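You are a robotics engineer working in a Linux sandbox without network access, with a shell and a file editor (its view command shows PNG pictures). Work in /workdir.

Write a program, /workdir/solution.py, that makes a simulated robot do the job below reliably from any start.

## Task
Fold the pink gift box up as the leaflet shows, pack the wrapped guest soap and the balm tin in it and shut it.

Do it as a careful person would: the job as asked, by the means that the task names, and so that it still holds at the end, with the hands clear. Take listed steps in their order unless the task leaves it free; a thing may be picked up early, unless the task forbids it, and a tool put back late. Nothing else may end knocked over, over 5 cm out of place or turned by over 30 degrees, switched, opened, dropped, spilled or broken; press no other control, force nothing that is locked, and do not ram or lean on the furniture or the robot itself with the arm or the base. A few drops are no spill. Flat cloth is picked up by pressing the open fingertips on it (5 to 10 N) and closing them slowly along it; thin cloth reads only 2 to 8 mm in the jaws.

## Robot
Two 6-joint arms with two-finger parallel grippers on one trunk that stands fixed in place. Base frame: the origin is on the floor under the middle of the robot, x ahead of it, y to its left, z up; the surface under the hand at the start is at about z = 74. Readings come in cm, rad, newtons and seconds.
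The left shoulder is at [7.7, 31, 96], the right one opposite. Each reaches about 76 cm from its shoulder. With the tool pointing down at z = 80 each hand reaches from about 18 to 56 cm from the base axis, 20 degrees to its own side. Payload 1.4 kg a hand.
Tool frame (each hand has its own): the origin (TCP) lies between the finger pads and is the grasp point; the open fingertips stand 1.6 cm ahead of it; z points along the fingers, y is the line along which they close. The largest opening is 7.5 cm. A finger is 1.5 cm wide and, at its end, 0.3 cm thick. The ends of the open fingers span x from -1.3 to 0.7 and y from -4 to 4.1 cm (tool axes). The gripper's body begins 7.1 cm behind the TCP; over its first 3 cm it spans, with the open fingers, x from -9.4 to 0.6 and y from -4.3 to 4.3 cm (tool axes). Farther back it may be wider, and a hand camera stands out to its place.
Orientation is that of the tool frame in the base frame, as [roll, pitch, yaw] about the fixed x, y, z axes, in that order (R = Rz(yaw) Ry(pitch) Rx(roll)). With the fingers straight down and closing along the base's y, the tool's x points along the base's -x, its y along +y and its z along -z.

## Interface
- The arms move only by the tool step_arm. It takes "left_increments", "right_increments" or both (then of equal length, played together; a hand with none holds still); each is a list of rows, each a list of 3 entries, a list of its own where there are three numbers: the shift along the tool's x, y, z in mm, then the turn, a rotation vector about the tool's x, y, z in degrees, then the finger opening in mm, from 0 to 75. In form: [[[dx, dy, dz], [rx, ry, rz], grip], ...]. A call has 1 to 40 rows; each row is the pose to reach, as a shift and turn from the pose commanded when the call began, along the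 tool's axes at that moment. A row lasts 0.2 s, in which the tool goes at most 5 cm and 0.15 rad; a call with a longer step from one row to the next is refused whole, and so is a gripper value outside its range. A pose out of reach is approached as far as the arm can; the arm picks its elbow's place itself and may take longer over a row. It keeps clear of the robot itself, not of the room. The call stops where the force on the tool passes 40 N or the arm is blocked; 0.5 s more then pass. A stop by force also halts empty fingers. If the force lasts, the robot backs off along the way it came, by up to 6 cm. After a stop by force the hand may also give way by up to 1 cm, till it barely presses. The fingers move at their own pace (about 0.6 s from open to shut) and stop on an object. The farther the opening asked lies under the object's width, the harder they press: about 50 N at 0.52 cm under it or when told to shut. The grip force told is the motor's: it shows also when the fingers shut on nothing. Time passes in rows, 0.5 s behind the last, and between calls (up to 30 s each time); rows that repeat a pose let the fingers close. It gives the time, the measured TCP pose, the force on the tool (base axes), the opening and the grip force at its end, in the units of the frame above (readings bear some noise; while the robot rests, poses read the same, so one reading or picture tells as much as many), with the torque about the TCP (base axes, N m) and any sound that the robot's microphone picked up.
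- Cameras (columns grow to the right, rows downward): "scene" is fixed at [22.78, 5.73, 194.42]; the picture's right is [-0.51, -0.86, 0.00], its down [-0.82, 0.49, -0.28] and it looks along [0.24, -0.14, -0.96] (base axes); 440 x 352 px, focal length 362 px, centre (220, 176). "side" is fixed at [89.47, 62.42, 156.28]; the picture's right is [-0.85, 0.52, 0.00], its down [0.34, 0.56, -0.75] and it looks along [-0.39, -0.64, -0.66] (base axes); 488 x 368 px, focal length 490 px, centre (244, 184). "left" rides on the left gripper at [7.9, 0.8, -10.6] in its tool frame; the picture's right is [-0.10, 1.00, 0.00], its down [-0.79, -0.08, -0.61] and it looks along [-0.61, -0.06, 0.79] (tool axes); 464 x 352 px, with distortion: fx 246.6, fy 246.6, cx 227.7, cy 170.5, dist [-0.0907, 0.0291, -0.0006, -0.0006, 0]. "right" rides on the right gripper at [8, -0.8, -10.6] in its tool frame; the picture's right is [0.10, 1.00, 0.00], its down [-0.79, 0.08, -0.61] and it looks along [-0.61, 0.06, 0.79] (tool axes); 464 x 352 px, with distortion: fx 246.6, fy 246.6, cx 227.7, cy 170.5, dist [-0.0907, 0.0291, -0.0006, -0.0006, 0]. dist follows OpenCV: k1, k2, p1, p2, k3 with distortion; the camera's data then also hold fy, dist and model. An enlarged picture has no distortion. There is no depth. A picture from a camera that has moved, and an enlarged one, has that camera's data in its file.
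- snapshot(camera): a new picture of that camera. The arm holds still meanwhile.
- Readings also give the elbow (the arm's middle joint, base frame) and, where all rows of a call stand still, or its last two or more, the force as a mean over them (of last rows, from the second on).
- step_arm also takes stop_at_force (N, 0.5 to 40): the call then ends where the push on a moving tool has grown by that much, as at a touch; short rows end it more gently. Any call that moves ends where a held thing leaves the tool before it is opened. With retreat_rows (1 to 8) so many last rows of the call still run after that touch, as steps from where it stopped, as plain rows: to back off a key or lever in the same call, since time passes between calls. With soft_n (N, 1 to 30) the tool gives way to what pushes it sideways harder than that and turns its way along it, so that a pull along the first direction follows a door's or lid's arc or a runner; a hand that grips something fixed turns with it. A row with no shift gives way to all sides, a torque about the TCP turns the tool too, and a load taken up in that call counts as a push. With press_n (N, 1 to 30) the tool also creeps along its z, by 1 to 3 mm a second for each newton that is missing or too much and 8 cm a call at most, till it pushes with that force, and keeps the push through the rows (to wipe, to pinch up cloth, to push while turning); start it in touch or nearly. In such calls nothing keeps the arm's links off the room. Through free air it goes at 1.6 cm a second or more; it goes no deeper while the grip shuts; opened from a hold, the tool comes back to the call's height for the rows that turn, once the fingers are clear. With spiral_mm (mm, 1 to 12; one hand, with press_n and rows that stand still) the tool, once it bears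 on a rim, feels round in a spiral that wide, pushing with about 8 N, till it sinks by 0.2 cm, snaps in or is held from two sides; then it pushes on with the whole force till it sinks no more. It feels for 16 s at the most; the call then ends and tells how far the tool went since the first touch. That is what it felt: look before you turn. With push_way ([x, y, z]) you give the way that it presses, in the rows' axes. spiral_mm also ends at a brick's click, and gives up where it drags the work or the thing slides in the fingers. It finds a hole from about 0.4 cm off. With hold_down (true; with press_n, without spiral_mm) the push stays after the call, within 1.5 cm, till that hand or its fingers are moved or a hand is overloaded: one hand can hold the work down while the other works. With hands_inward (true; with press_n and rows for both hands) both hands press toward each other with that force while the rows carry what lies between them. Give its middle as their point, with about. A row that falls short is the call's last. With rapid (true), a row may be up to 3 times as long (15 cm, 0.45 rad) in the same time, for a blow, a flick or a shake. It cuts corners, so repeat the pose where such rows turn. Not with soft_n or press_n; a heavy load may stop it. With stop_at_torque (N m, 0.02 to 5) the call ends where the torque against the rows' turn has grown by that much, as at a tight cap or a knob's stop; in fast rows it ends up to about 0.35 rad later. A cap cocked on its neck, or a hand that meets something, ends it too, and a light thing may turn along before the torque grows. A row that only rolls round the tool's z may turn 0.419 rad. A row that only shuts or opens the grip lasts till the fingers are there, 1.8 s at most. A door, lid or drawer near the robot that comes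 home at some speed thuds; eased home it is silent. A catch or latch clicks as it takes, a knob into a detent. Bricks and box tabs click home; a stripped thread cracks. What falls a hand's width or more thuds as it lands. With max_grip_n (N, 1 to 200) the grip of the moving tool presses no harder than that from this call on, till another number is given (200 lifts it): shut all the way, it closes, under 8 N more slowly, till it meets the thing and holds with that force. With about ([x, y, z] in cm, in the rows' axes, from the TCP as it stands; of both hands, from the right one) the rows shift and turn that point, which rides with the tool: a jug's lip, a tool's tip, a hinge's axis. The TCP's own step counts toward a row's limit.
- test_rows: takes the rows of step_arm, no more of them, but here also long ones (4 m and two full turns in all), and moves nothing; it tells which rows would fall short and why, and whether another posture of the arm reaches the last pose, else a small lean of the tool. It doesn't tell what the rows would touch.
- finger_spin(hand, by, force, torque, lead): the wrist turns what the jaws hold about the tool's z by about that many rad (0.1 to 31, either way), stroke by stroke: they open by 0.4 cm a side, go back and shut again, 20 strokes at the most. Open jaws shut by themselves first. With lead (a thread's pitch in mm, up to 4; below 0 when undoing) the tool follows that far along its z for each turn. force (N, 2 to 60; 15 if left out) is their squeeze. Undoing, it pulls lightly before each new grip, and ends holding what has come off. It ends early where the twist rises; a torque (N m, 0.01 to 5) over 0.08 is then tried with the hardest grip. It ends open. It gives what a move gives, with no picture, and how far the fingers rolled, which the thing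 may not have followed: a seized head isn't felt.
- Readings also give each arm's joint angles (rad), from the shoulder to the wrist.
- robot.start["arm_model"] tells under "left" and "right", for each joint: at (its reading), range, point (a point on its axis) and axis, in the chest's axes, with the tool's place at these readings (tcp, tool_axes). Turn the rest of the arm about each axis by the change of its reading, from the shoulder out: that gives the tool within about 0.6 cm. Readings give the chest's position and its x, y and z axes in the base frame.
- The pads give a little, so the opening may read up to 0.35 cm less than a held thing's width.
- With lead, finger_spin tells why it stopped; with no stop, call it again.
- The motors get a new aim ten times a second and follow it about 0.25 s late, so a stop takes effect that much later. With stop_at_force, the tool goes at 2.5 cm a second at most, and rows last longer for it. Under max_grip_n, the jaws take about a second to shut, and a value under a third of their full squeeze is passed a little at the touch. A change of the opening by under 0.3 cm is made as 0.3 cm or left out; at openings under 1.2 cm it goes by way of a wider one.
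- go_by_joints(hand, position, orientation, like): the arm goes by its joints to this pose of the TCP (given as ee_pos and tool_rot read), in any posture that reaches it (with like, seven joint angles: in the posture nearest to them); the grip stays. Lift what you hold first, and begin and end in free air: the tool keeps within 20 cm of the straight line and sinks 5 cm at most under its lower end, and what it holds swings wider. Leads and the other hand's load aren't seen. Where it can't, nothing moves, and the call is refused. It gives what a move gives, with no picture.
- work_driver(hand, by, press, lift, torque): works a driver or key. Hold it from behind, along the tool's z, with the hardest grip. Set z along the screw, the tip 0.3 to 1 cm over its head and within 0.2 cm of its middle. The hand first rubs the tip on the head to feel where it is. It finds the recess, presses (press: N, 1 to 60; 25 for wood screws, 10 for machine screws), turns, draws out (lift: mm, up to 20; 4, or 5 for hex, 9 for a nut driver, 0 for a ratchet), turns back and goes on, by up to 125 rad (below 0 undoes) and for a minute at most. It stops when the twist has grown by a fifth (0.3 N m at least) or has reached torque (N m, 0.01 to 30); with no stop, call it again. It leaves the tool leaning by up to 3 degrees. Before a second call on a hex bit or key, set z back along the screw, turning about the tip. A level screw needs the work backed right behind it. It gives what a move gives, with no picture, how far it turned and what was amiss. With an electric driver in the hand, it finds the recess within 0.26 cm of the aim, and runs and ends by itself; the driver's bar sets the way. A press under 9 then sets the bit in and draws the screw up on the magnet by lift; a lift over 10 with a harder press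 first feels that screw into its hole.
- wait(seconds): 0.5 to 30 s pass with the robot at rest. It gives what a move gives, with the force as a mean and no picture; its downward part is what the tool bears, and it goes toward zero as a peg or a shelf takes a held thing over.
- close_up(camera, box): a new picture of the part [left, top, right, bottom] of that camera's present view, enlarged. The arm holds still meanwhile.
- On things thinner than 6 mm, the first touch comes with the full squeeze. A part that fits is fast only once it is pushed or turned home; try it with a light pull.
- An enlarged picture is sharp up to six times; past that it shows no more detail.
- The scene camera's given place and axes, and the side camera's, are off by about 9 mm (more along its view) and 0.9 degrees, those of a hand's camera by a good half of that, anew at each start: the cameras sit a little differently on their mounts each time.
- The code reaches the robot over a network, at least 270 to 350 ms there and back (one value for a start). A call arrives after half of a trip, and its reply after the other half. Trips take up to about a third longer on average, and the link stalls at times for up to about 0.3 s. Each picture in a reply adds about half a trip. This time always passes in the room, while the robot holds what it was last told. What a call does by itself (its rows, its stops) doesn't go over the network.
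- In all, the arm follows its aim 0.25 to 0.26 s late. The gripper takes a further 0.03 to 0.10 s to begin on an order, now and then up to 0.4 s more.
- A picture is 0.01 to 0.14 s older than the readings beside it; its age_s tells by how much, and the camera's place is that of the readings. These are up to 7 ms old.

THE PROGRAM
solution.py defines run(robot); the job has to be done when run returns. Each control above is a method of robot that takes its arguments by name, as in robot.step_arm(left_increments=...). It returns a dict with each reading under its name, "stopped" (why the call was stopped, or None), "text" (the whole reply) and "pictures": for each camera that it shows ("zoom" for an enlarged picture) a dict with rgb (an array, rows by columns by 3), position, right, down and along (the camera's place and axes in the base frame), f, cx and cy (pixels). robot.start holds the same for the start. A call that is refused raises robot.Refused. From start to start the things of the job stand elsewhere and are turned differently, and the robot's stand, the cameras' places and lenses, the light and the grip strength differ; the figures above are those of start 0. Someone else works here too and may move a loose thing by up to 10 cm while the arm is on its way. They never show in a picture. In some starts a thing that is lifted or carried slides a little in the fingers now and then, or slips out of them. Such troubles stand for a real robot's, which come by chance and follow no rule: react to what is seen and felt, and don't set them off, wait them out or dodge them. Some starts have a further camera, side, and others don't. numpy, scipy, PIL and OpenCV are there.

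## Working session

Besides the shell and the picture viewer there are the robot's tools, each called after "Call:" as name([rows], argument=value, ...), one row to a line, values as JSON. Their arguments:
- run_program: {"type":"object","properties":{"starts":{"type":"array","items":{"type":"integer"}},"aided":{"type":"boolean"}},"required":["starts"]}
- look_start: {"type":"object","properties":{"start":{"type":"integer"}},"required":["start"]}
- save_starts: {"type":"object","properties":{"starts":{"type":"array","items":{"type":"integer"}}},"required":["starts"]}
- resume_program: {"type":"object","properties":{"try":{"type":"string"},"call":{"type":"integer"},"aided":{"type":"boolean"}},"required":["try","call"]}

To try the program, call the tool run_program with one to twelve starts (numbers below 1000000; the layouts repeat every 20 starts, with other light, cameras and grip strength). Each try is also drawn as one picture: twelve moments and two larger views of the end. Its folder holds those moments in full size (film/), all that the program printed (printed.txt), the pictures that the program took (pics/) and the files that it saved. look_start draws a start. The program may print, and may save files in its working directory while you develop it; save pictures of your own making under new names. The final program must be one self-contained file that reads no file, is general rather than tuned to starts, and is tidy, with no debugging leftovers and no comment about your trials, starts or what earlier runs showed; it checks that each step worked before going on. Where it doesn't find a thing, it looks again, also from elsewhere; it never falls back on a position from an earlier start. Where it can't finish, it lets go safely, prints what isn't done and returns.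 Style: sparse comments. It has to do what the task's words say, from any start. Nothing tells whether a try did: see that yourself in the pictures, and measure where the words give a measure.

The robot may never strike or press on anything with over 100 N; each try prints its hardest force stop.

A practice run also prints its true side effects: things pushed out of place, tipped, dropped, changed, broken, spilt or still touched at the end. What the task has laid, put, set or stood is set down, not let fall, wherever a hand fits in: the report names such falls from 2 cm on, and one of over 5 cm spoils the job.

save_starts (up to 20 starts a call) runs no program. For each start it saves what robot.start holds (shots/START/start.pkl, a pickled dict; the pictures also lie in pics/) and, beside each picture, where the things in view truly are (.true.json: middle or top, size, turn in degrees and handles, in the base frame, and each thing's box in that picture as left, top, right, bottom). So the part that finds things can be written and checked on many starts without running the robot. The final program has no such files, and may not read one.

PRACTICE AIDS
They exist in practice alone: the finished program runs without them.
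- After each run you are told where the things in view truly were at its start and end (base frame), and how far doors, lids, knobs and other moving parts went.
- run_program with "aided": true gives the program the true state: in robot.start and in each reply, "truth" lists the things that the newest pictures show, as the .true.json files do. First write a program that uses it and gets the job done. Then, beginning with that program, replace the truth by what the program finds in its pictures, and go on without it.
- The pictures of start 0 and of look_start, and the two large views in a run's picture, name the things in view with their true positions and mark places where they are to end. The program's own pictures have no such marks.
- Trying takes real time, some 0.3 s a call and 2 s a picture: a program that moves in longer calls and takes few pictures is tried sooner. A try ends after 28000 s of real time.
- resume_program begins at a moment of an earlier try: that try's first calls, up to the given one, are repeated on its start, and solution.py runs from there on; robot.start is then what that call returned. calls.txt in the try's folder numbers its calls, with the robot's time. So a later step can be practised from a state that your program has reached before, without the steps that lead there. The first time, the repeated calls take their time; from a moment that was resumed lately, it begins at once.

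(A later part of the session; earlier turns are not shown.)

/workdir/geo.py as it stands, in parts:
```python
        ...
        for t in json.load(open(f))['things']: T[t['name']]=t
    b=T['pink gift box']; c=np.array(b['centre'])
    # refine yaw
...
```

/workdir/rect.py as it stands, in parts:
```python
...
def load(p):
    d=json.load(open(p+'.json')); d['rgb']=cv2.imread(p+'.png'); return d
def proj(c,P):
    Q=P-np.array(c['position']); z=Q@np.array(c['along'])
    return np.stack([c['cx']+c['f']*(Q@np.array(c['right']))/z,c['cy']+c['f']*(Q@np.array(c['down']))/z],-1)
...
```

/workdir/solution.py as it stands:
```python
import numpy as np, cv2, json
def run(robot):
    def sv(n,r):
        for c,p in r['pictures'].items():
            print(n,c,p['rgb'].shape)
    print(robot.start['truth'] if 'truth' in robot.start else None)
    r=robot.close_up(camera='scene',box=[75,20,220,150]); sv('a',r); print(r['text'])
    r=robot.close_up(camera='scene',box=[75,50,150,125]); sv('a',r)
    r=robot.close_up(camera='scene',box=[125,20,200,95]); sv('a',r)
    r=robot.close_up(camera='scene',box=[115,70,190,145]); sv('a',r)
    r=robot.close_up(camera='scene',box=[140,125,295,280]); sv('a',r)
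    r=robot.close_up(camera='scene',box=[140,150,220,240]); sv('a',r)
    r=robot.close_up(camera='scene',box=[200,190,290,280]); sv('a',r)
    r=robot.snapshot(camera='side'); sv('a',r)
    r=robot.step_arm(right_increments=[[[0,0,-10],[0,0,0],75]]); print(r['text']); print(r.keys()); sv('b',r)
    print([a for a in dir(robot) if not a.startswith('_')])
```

View /workdir/v/a.png

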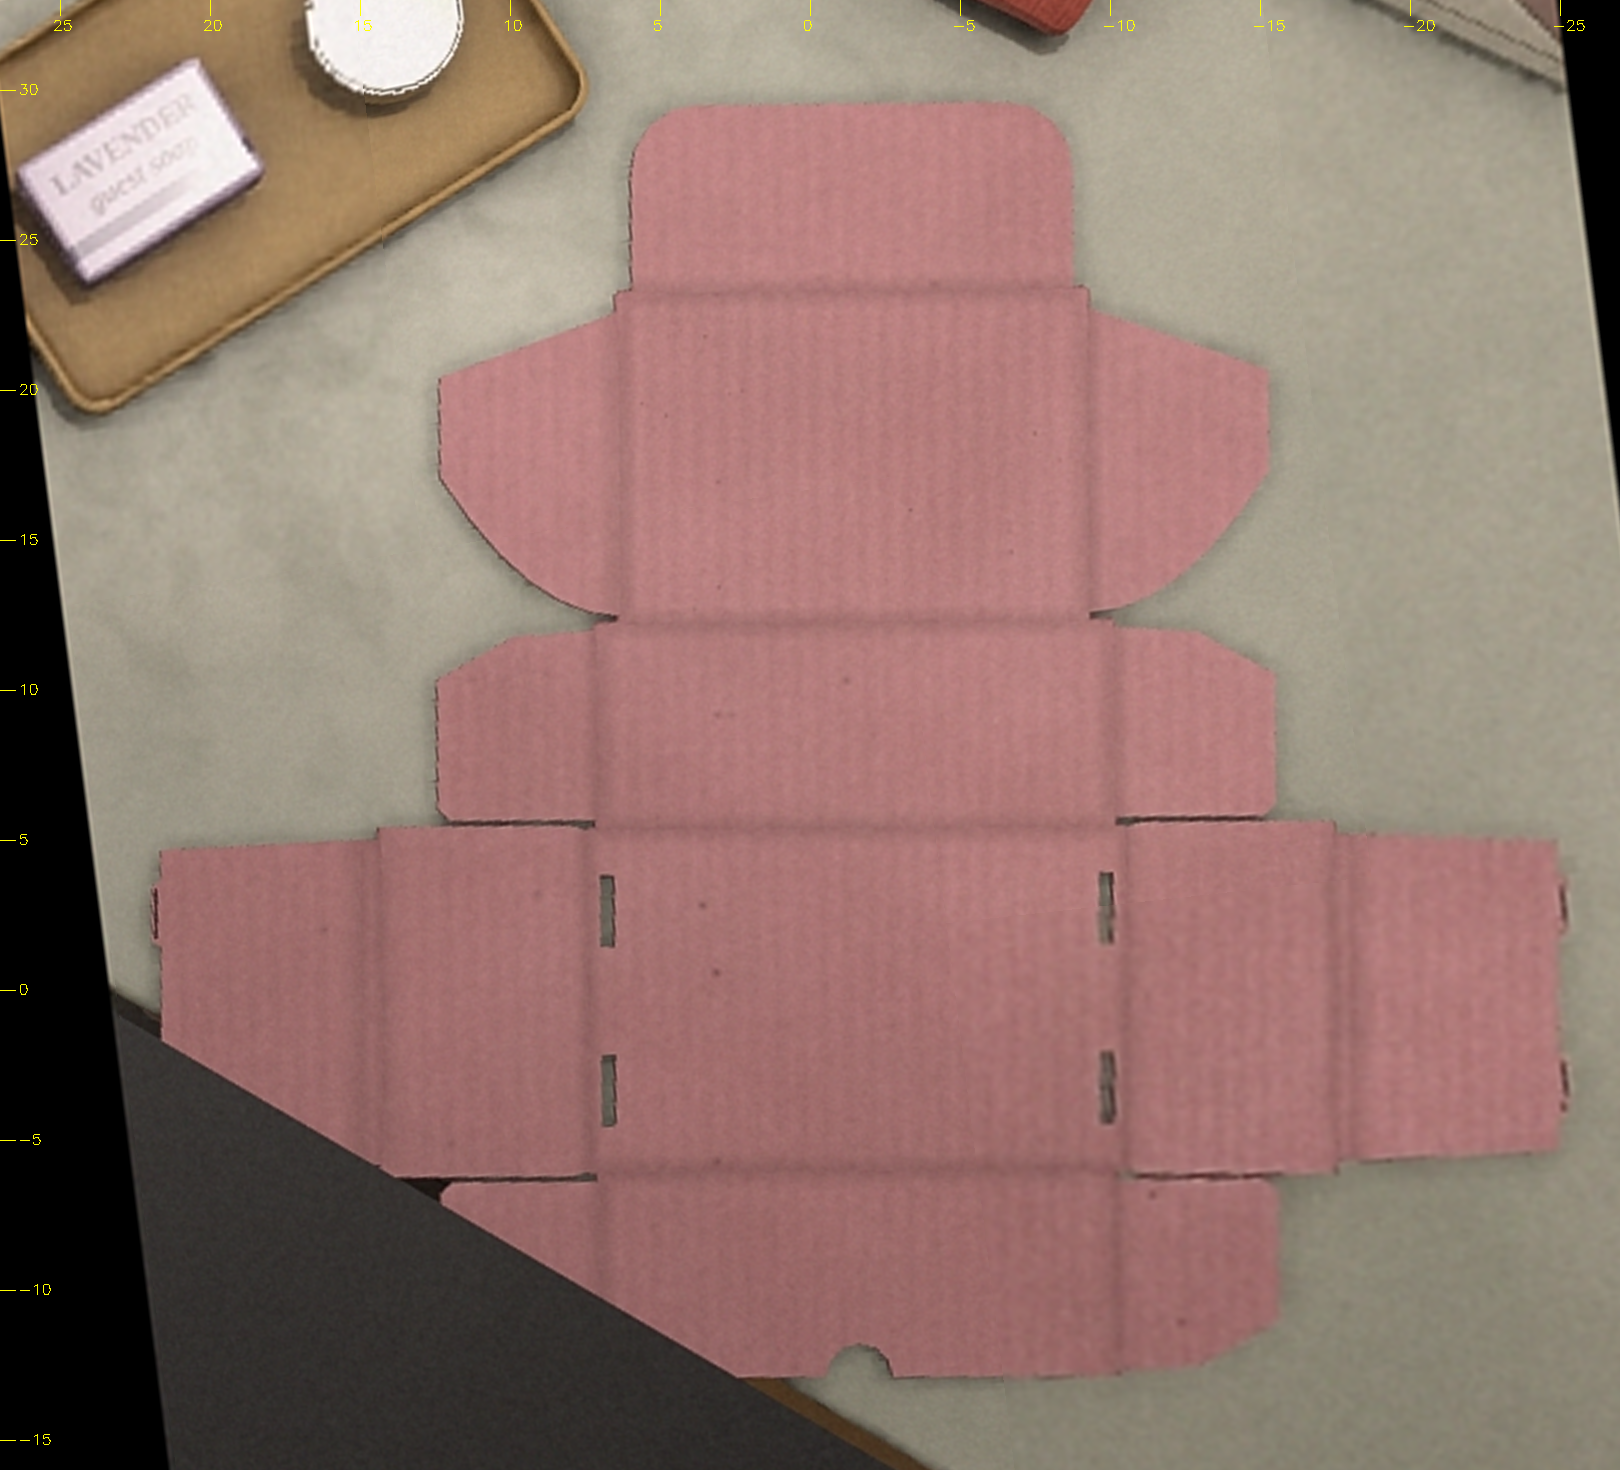

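```bash
cd /workdir; mkdir -p ex; cat > lib0.py <<'E'
import pickle, time
import numpy as np, cv2
from scipy.spatial.transform import Rotation as Rot
np.set_printoptions(precision=2, suppress=True, linewidth=160)
def rx(a): return Rot.from_euler('x', a, degrees=True).as_matrix()
def ry(a): return Rot.from_euler('y', a, degrees=True).as_matrix()
def rz(a): return Rot.from_euler('z', a, degrees=True).as_matrix()
def rvec(R): return Rot.from_matrix(R).as_rotvec()
def rmat(v): return Rot.from_rotvec(v).as_matrix()
DOWN = np.diag([-1., 1, -1])
class Rig:
    def __init__(s, robot, cmd=None):
        s.robot = robot; s.r = robot.start; s.log = []
        s.cmd = {h: list(s.meas(h)) for h in ('left', 'right')}
        s.grip = {h: s.r[h + '_width'] * 10 for h in s.cmd}
        s.T = {}
        s.note(s.r, 'start')
    def note(s, r, what):
        for t in r.get('truth', []) or []: s.T[t['name'].replace('pink gift box', 'box').strip()] = t
        s.log.append((what, r, {h: (c[0].copy(), c[1].copy()) for h, c in s.cmd.items()}))
    def meas(s, h):
        return np.array(s.r[h + '_ee_pos']), Rot.from_euler('xyz', s.r[h + '_tool_rot']).as_matrix()
    def move(s, step=3.0, turn=7.0, hold=0, **kw):
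        paths = {h: kw.pop(h) for h in ('left', 'right') if h in kw}
        n = max(len(p) for p in paths.values())
        cur = {h: (s.cmd[h][0], s.cmd[h][1], s.grip[h]) for h in paths}
        rows = {h: [] for h in paths}
        for i in range(n):
            tg = {}
            for h, p in paths.items():
                w = list(p[min(i, len(p) - 1)]) + [None, None]
                tg[h] = tuple(cur[h][k] if w[k] is None else (np.array(w[k], float) if k < 2 else w[k]) for k in range(3))
            m = 1
            for h in paths:
                m = max(m, np.linalg.norm(tg[h][0] - cur[h][0]) / step, np.degrees(np.linalg.norm(rvec(cur[h][1].T @ tg[h][1]))) / turn)
            m = int(np.ceil(m - 1e-6))
            for h in paths:
                a, b = cur[h], tg[h]; w = rvec(a[1].T @ b[1])
                for k in range(1, m + 1):
                    t = k / m
                    rows[h].append((a[0] + t * (b[0] - a[0]), a[1] @ rmat(t * w), a[2] + t * (b[2] - a[2])))
                cur[h] = b
        for h in rows: rows[h] += [rows[h][-1]] * hold
        N = len(next(iter(rows.values())))
        for i in range(0, N, 40):
            args = dict(kw)
            for h in rows:
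                p0, R0 = s.cmd[h]
                args[h + '_increments'] = [[(R0.T @ (p - p0) * 10).tolist(), np.degrees(rvec(R0.T @ R)).tolist(), float(np.clip(g, 0, 75))] for p, R, g in rows[h][i:i + 40]]
            s.r = s.robot.step_arm(**args)
            for h in rows:
                p, R, g = rows[h][i:i + 40][-1]
                s.cmd[h] = [p, R]; s.grip[h] = g
            s.note(s.r, 'move')
            if s.r['stopped']:
                print('STOPPED', s.r['stopped'])
                for h in rows: s.cmd[h] = list(s.meas(h))
                return False
        return True
    def show(s, tag, hs=('left', 'right')):
        for h in hs:
            p, R = s.meas(h)
            print(tag, h[0], 'p', p, 'err', p - s.cmd[h][0], 'rot', np.degrees(rvec(R @ s.cmd[h][1].T)), 'F', np.array(s.r[h + '_wrist_force']), 'w', s.r[h + '_width'])
    def snap(s, cam):
        r = s.robot.snapshot(camera=cam); r['state'] = {k: v for k, v in s.r.items() if k not in ('pictures', 'truth', 'text')}; s.note(r, 'snap'); return r['pictures'][cam]
    def zoom(s, cam, box):
        r = s.robot.close_up(camera=cam, box=[float(b) for b in box]); r['state'] = {k: v for k, v in s.r.items() if k not in ('pictures', 'truth', 'text')}; s.note(r, 'zoom ' + cam); return r['pictures']['zoom']
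    def zoom_at(s, cam, P, size):
        c = s.cams[cam]; Q = np.array(P) - c['position']; z = Q @ c['along']
        x, y = c['cx'] + c['f'] * (Q @ c['right']) / z, c['cy'] + c['f'] * (Q @ c['down']) / z
        H, W = c['rgb'].shape[:2]; a = c['f'] * size / z / 2; b = a * W / H
        x = np.clip(x, b, W - b); y = np.clip(y, a, H - a)
        return s.zoom(cam, [x - b, y - a, x + b, y + a])
    def getcams(s):
        s.cams = {c: s.robot.start['pictures'].get(c) or s.snap(c) for c in ('scene', 'side')}
    def frame(s):
        b = s.T['box']; return np.array(b['centre'][:2] + [74.0]), rz(b['yaw'] + 90)
    def angles(s):
        return {k[4:]: round(t['now']) for k, t in s.T.items() if 'now' in t and abs(t['now']) > .5}
    def save(s):
        pickle.dump(s.log, open('log.pkl', 'wb'))
E
cat > ex/e1.py <<'E'
def run(robot):
    g=Rig(robot); g.getcams()
    c,B=g.frame(); print(c)
    print(robot.test_rows(right_increments=[[[0,0,0],[0,0,0],75],[[0,0,-900],[0,0,0],75]])['text'])
    g.move(left=[([30,35,97],DOWN,75)]); g.show('a')
    for i,(d,R) in enumerate([([0,0,18],DOWN),([0,0,8],DOWN),([0,-10,8],DOWN),([-8,0,6],DOWN),([0,-5,10],rx(30)@DOWN),([0,-5,10],rz(60)@DOWN),([0,-5,10],rz(90)@ry(-35)@DOWN),([5,0,10],ry(-30)@DOWN),([0,0,8],DOWN)]):
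        g.move(right=[(c+d,R,75)],hold=2); g.show(i,['right']); g.snap('right')
    g.move(right=[(c+[0,0,8],DOWN,0)],hold=4); g.show('shut',['right']); g.snap('right')
    g.zoom_at('side',c+[0,0,14],22)
    g.move(left=[(c+[0,22,12],rz(-90)@ry(-50)@DOWN,75)],hold=2); g.show('l'); g.snap('left'); g.zoom('left',[100,0,364,200])
    g.move(right=[(c+[0,0,8],rz(80)@DOWN,0)],hold=2); g.snap('left'); g.zoom('left',[100,0,364,200]);g.zoom_at('side',c+[0,0,14],22)
    g.move(right=[(c+[0,0,8],rz(80)@DOWN,40)],hold=2); g.snap('left'); g.zoom('left',[100,0,364,200]);g.zoom_at('side',c+[0,0,14],22)
    g.save()
E
cat lib0.py ex/e1.py > solution.py
```

```text
(no output)
```

Call:
run_program(starts=[2], aided=true)

```text
start 2: the program ran to its end; ended at 44 s after 34 calls; force stops 0; side effects: none; picture: runs/003_start2/film.png
truly, at the start (base frame, cm): pink gift box middle [27.4, -5.3, 74.1], turned -94.0 degrees; wrapped guest soap middle [41.5, 20.9, 75.4], turned 155.0 degrees; pink gift box inside top [27.8, -5.4, 74.3], turned -94.0 degrees; balm tin middle [33.0, 24.9, 75.3], turned 155.0 degrees; pink gift box front wall middle [18.4, -4.8, 74.1], turned to 0.0 degrees (shut 90.0, open 0.0); pink gift box back wall middle [36.4, -5.9, 74.1], turned to -0.0 degrees (shut 90.0, open 0.0); pink gift box left outer wall middle [28.1, 6.9, 74.1], turned to -0.0 degrees (shut 90.0, open 0.0); pink gift box left front ear middle [19.2, 6.2, 74.1], turned to -0.0 degrees (shut 90.0, open 0.0); pink gift box right outer wall middle [26.6, -17.6, 74.1], turned to -0.0 degrees (shut 90.0, open 0.0); pink gift box left back ear middle [37.0, 5.1, 74.1], turned to 0.0 degrees (shut 90.0, open 0.0); pink gift box right front ear middle [17.8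, -15.8, 74.1], turned to -0.0 degrees (shut 90.0, open 0.0); pink gift box left wall top middle [28.4, 10.6, 74.1], turned to 0.0 degrees (shut 90.0, open 0.0); pink gift box right back ear middle [35.6, -16.9, 74.1], turned to 0.0 degrees (shut 90.0, open 0.0); pink gift box right wall top middle [26.4, -21.3, 74.1], turned to 0.0 degrees (shut 90.0, open 0.0); bamboo tray middle [37.7, 22.7, 74.6], turned 155.0 degrees; pink gift box lid middle [45.3, -6.5, 74.1], turned to -0.0 degrees (shut 90.0, open 0.0)
truly, at the end (base frame, cm): pink gift box middle [27.4, -5.3, 74.1], turned -94.0 degrees; wrapped guest soap middle [41.5, 20.9, 75.4], turned 155.0 degrees; pink gift box inside top [27.8, -5.4, 74.3], turned -94.0 degrees; balm tin middle [33.0, 24.9, 75.3], turned 155.0 degrees; pink gift box front wall middle [18.4, -4.8, 74.1], turned to 0.0 degrees (shut 90.0, open 0.0); pink gift box back wall middle [36.4, -5.9, 74.1], turned to -0.0 degrees (shut 90.0, open 0.0); pink gift box left inner wall middle [28.6, 14.3, 74.1], turned to 0.0 degrees (shut 90.0, open 0.0); pink gift box left wall top middle [28.4, 10.6, 74.1], turned to 0.0 degrees (shut 90.0, open 0.0); pink gift box right outer wall middle [26.6, -17.6, 74.1], turned to -0.0 degrees (shut 90.0, open 0.0); pink gift box left outer wall middle [28.1, 6.9, 74.1], turned to -0.0 degrees (shut 90.0, open 0.0); pink gift box right back ear middle [35.6, -16.9, 74.1], turned to 0.0 degrees (shut 90.0, open 0.0); pink gift box right front ear middle [17.8, -15.8, 74.1], turned to -0.0 degrees (shut 90.0, open 0.0); pink gift box left back ear middle [37.0, 5.1, 74.1], turned to 0.0 degrees (shut 90.0, open 0.0); pink gift box left front ear middle [19.2, 6.2, 74.1], turned to -0.0 degrees (shut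 90.0, open 0.0); bamboo tray middle [37.7, 22.7, 74.6], turned 155.0 degrees; pink gift box right wall top middle [26.4, -21.3, 74.1], turned to 0.0 degrees (shut 90.0, open 0.0)
truly, parts that move: pink gift box front wall turns from 90 (shut) to 0 (open) degrees: 0 at the start, 0 to 0 on the way, 0 at the end; pink gift box back wall turns from 90 (shut) to 0 (open) degrees: -0 at the start, -0 to -0 on the way, -0 at the end; pink gift box left outer wall turns from 90 (shut) to 0 (open) degrees: -0 at the start, -0 to -0 on the way, -0 at the end; pink gift box left front ear turns from 90 (shut) to 0 (open) degrees: -0 at the start, -0 to -0 on the way, -0 at the end; pink gift box right outer wall turns from 90 (shut) to 0 (open) degrees: -0 at the start, -0 to -0 on the way, -0 at the end; pink gift box left back ear turns from 90 (shut) to 0 (open) degrees: 0 at the start, 0 to 0 on the way, 0 at the end; pink gift box right front ear turns from 90 (shut) to 0 (open) degrees: -0 at the start, -0 to -0 on the way, -0 at the end; pink gift box left wall top turns from 90 (shut) to 0 (open) degrees: 0 at the start, 0 to 0 on the way, 0 at the end
[27.4 -5.3 74. ]
right hand would fall short: row 2 (row 2: joint 4 at its end (1 is at the shoulder); short by 83.4 cm and 0.0 rad; no clear posture reaches the last pose from here)
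a l p [30.04 34.92 97.01] err [ 0.04 -0.08  0.01] rot [-0.03  0.29 -0.03] F [5.2 0.1 2. ] w 7.5
a r p [27.02 -4.46 95.25] err [0.   0.01 0.  ] rot [0. 0. 0.] F [ 0.4 -0.4 -0.5] w 7.5
0 r p [27.34 -5.26 92.22] err [-0.06  0.04  0.22] rot [-0.09 -0.29 -0.09] F [0.1 0.6 0.5] w 7.5
1 r p [27.41 -5.18 82.21] err [0.01 0.12 0.21] rot [-0.03 -0.17 -0.09] F [-1.2  0.7  0.2] w 7.5
2 r p [ 27.28 -15.3   81.83] err [-0.12  0.   -0.17] rot [-0.61  0.29  0.02] F [1.3 1.3 0.2] w 7.5
3 r p [19.36 -5.5  80.08] err [-0.04 -0.2   0.08] rot [-0.09  0.11  0.09] F [-0.3 -1.4  0.4] w 7.5
4 r p [ 27.25 -10.4   83.86] err [-0.15 -0.1  -0.14] rot [-0.52  0.17 -0.09] F [ 1.3  1.  -1.4] w 7.5
5 r p [ 27.38 -10.21  84.07] err [-0.02  0.09  0.07] rot [ 0.48  0.03 -0.26] F [-0.9 -0.2  0.2] w 7.5
6 r p [ 27.33 -10.39  83.94] err [-0.07 -0.09 -0.06] rot [-0.39  0.41 -0.19] F [-0.8  1.2  0.5] w 7.5
7 r p [32.45 -5.34 84.09] err [ 0.05 -0.04  0.09] rot [0.33 0.09 0.22] F [-2.1 -1.5  0.2] w 7.5
8 r p [27.48 -5.34 82.11] err [ 0.08 -0.04  0.11] rot [-0.09 -0.17  0.21] F [-2.5 -2.1  0.1] w 7.5
shut r p [27.45 -5.27 82.08] err [0.05 0.03 0.08] rot [ 0.02 -0.29  0.09] F [-0.1  0.9  0. ] w 0.0
l l p [27.43 16.77 86.05] err [0.03 0.07 0.05] rot [ 0.32 -0.13  0.4 ] F [-0.4  1.   1. ] w 7.5
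l r p [27.44 -5.28 82.07] err [0.04 0.02 0.07] rot [ 0.02 -0.17  0.09] F [ 1.   0.4 -0.4] w 0.0
```

```bash
cd /workdir; ls runs; cat > mont.py <<'E'
import sys,glob,cv2,numpy as np,os
def mont(files,out='v/a.png',cols=4,w=440):
    ims=[]
    for f in files:
        im=cv2.imread(f); h=int(w*0.78)
        k=min(w/im.shape[1],h/im.shape[0]); im=cv2.resize(im,None,fx=k,fy=k,interpolation=cv2.INTER_CUBIC if k>1 else cv2.INTER_AREA)
        t=np.zeros((h,w,3),np.uint8); t[:im.shape[0],:im.shape[1]]=im[:h,:w]
        cv2.putText(t,os.path.basename(f)[:-4],(3,14),0,.5,(0,255,255),1); ims.append(t)
    while len(ims)%cols: ims.append(ims[0]*0)
    cv2.imwrite(out,np.vstack([np.hstack(ims[i:i+cols]) for i in range(0,len(ims),cols)]))
if __name__=='__main__':
    run=sys.argv[1]
    run=sorted(glob.glob('runs/*'))[-1] if run=='-' else sorted(glob.glob(f'runs/{run}*'))[-1]
    fs=[f for f in sorted(glob.glob(run+'/pics/*.png')) if not os.path.basename(f).startswith('000')]
    sel=sys.argv[2] if len(sys.argv)>2 else ':'
    fs=eval(f'fs[{sel}]') if ':' in sel else [fs[int(i)] for i in sel.split(',')]
    mont(fs,cols=int(sys.argv[3]) if len(sys.argv)>3 else 4,w=int(sys.argv[4]) if len(sys.argv)>4 else 400); print(run,len(fs))
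E
python3 mont.py - 8: 3 520; cat $(ls -d runs/* | tail -1)/printed.txt
```

```text
002_start10
003_start2
runs/003_start2 11
[27.4 -5.3 74. ]
right hand would fall short: row 2 (row 2: joint 4 at its end (1 is at the shoulder); short by 83.4 cm and 0.0 rad; no clear posture reaches the last pose from here)
a l p [30.04 34.92 97.01] err [ 0.04 -0.08  0.01] rot [-0.03  0.29 -0.03] F [5.2 0.1 2. ] w 7.5
a r p [27.02 -4.46 95.25] err [0.   0.01 0.  ] rot [0. 0. 0.] F [ 0.4 -0.4 -0.5] w 7.5
0 r p [27.34 -5.26 92.22] err [-0.06  0.04  0.22] rot [-0.09 -0.29 -0.09] F [0.1 0.6 0.5] w 7.5
1 r p [27.41 -5.18 82.21] err [0.01 0.12 0.21] rot [-0.03 -0.17 -0.09] F [-1.2  0.7  0.2] w 7.5
2 r p [ 27.28 -15.3   81.83] err [-0.12  0.   -0.17] rot [-0.61  0.29  0.02] F [1.3 1.3 0.2] w 7.5
3 r p [19.36 -5.5  80.08] err [-0.04 -0.2   0.08] rot [-0.09  0.11  0.09] F [-0.3 -1.4  0.4] w 7.5
4 r p [ 27.25 -10.4   83.86] err [-0.15 -0.1  -0.14] rot [-0.52  0.17 -0.09] F [ 1.3  1.  -1.4] w 7.5
5 r p [ 27.38 -10.21  84.07] err [-0.02  0.09  0.07] rot [ 0.48  0.03 -0.26] F [-0.9 -0.2  0.2] w 7.5
6 r p [ 27.33 -10.39  83.94] err [-0.07 -0.09 -0.06] rot [-0.39  0.41 -0.19] F [-0.8  1.2  0.5] w 7.5
7 r p [32.45 -5.34 84.09] err [ 0.05 -0.04  0.09] rot [0.33 0.09 0.22] F [-2.1 -1.5  0.2] w 7.5
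8 r p [27.48 -5.34 82.11] err [ 0.08 -0.04  0.11] rot [-0.09 -0.17  0.21] F [-2.5 -2.1  0.1] w 7.5
shut r p [27.45 -5.27 82.08] err [0.05 0.03 0.08] rot [ 0.02 -0.29  0.09] F [-0.1  0.9  0. ] w 0.0
l l p [27.43 16.77 86.05] err [0.03 0.07 0.05] rot [ 0.32 -0.13  0.4 ] F [-0.4  1.   1. ] w 7.5
l r p [27.44 -5.28 82.07] err [0.04 0.02 0.07] rot [ 0.02 -0.17  0.09] F [ 1.   0.4 -0.4] w 0.0
```

View /workdir/v/a.png

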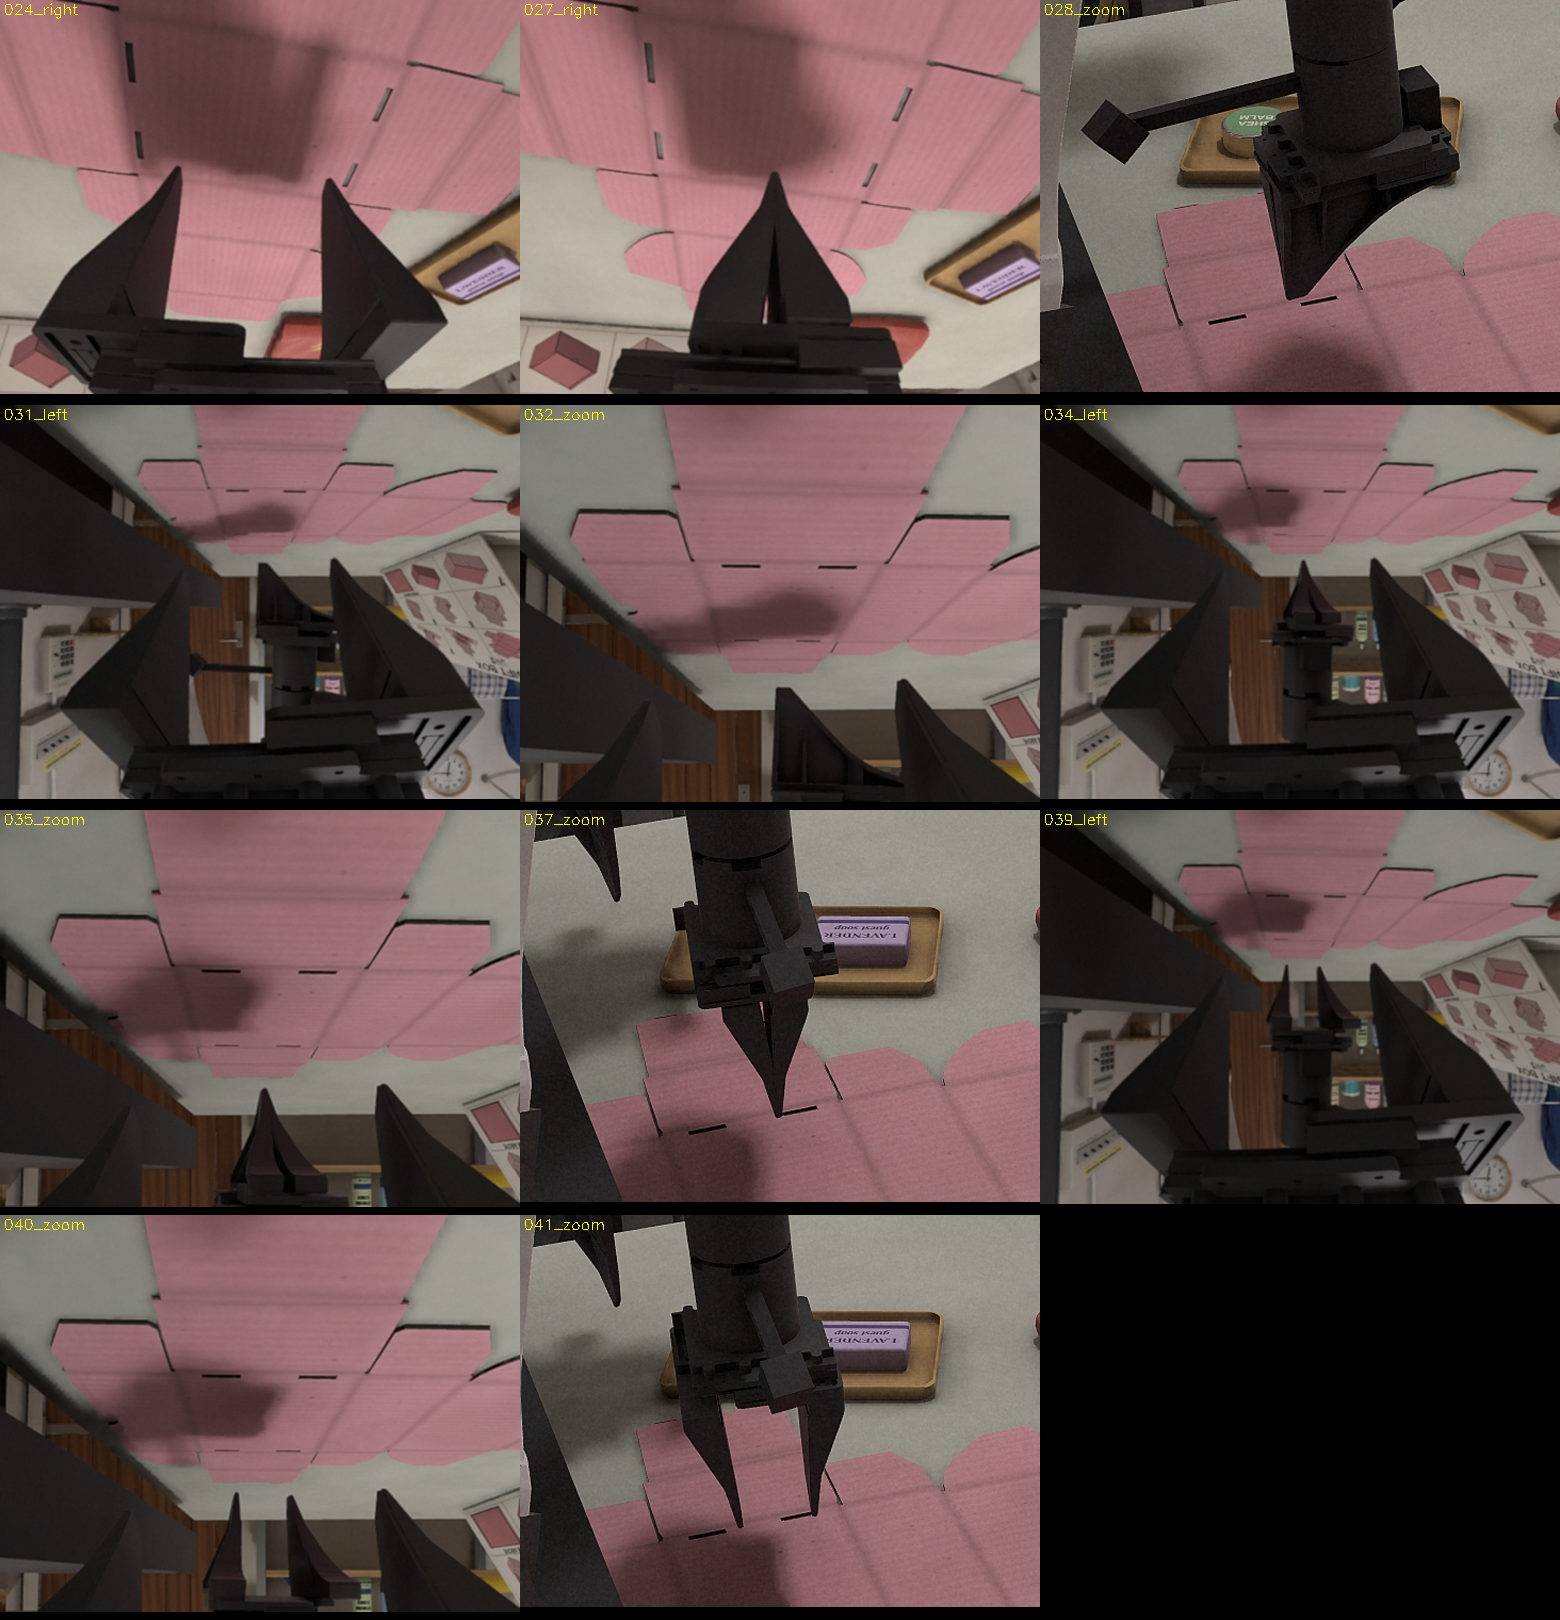

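```bash
cd /workdir
cat > box0.py <<'E'
THICK = 0.3
def _panels():
    ear = [(5.95, 8.5), (5.95, 13.25), (6.4, 13.65), (10.7, 13.65), (12.15, 11.1), (12.25, 8.5)]
    wing = [(12.6, 7.7), (12.85, 8.8), (13.5, 10.1), (14.5, 11.4), (15.8, 12.55), (17.3, 13.55), (20.5, 13.55), (22.5, 7.7)]
    corner = [(27.4 + 2 * np.sin(a), 5.3 + 2 * np.cos(a)) for a in np.radians([0, 30, 60, 90])]
    notch = [(-12.45 + 1.05 * np.sin(a), 1.05 * np.cos(a)) for a in np.radians([0, 45, 90, 135, 180])]
    flip = lambda pts, su, sv: [(su * u, sv * v) for u, v in pts]
    P = {'floor': (None, (0, 0), (1, 0), [(-5.65, -8.82), (5.65, -8.82), (5.65, 8.82), (-5.65, 8.82)]),
         'front': ('floor', (-5.65, 0), (0, 1), [(-5.65, -8.5), (-5.65, 8.5), (-12.45, 8.5)] + notch + [(-12.45, -8.5)]),
         'back': ('floor', (5.65, 0), (0, -1), [(5.65, -8.5), (5.65, 8.5), (12.45, 8.5), (12.45, -8.5)]),
         'lid': ('back', (12.45, 0), (0, -1), [(12.45, -7.75), (12.45, 7.75), (23.3, 7.75), (23.3, -7.75)]),
         'tuck': ('lid', (23.3, 0), (0, -1), [(23.3, -7.3), (23.3, 7.3)] + corner + flip(corner, 1, -1)[::-1])}
    for side, k in (('L', 1), ('R', -1)):
        P['fear' + side] = ('front', (0, 8.5 * k), (k, 0), flip(ear, -1, k))
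        P['bear' + side] = ('back', (0, 8.5 * k), (k, 0), flip(ear, 1, k))
        P['wing' + side] = ('lid', (0, 7.7 * k), (k, 0), flip(wing, 1, k))
        P['outer' + side] = ('floor', (0, 8.82 * k), (k, 0), flip([(-5.78, 8.82), (5.78, 8.82), (5.78, 15.63), (-5.78, 15.63)], 1, k))
        P['top' + side] = ('outer' + side, (0, 15.63 * k), (k, 0), flip([(-5.35, 15.63), (5.35, 15.63), (5.35, 16.32), (-5.35, 16.32)], 1, k))
        P['inner' + side] = ('top' + side, (0, 16.32 * k), (k, 0), flip([(-5.35, 16.32), (5.35, 16.32), (5.1, 23.0), (-5.1, 23.0)], 1, k))
    return P
PANELS = _panels()
E
cat > t1.py <<'E'
exec(open('lib0.py').read()); exec(open('box0.py').read())
import sys,glob
log=pickle.load(open(glob.glob('runs/003*/**/log.pkl',recursive=True)[0],'rb'))
def project(c,P):
    Q=P-c['position']; z=Q@c['along']; x=Q@c['right']/z; y=Q@c['down']/z
    if 'dist' in c:
        k1,k2,p1,p2,_=c['dist']; r2=x*x+y*y; f=1+k1*r2+k2*r2*r2
        x,y=x*f+2*p1*x*y+p2*(r2+2*x*x),y*f+p1*(r2+2*y*y)+2*p2*x*y
    return np.stack([c['cx']+c['f']*x,c['cy']+c['f']*y],-1)
B=rz(-4); c0=np.array([27.4,-5.3,74.3]); ims=[]
for w,r,cmd in log:
    if w=='snap' and len(ims)<9:
        c=list(r['pictures'].values())[0]; im=c['rgb'].copy()
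        for n,(par,pv,ax,poly) in PANELS.items():
            poly=np.array(poly); q=np.vstack([np.linspace(a,b,20) for a,b in zip(poly,np.roll(poly,-1,0))])
            P=np.c_[q,q[:,0]*0]@B.T+c0; ok=(P-c['position'])@c['along']>3
            for p in project(c,P[ok]):
                if abs(p).max()<1000: cv2.circle(im,tuple(np.round(p).astype(int)),0,(0,255,0),-1)
        ims.append(im)
cv2.imwrite('v/a.png',np.vstack([np.hstack(ims[i:i+3]) for i in (0,3,6)])[...,::-1])
E
python3 t1.py
```

```text
(no output)
```

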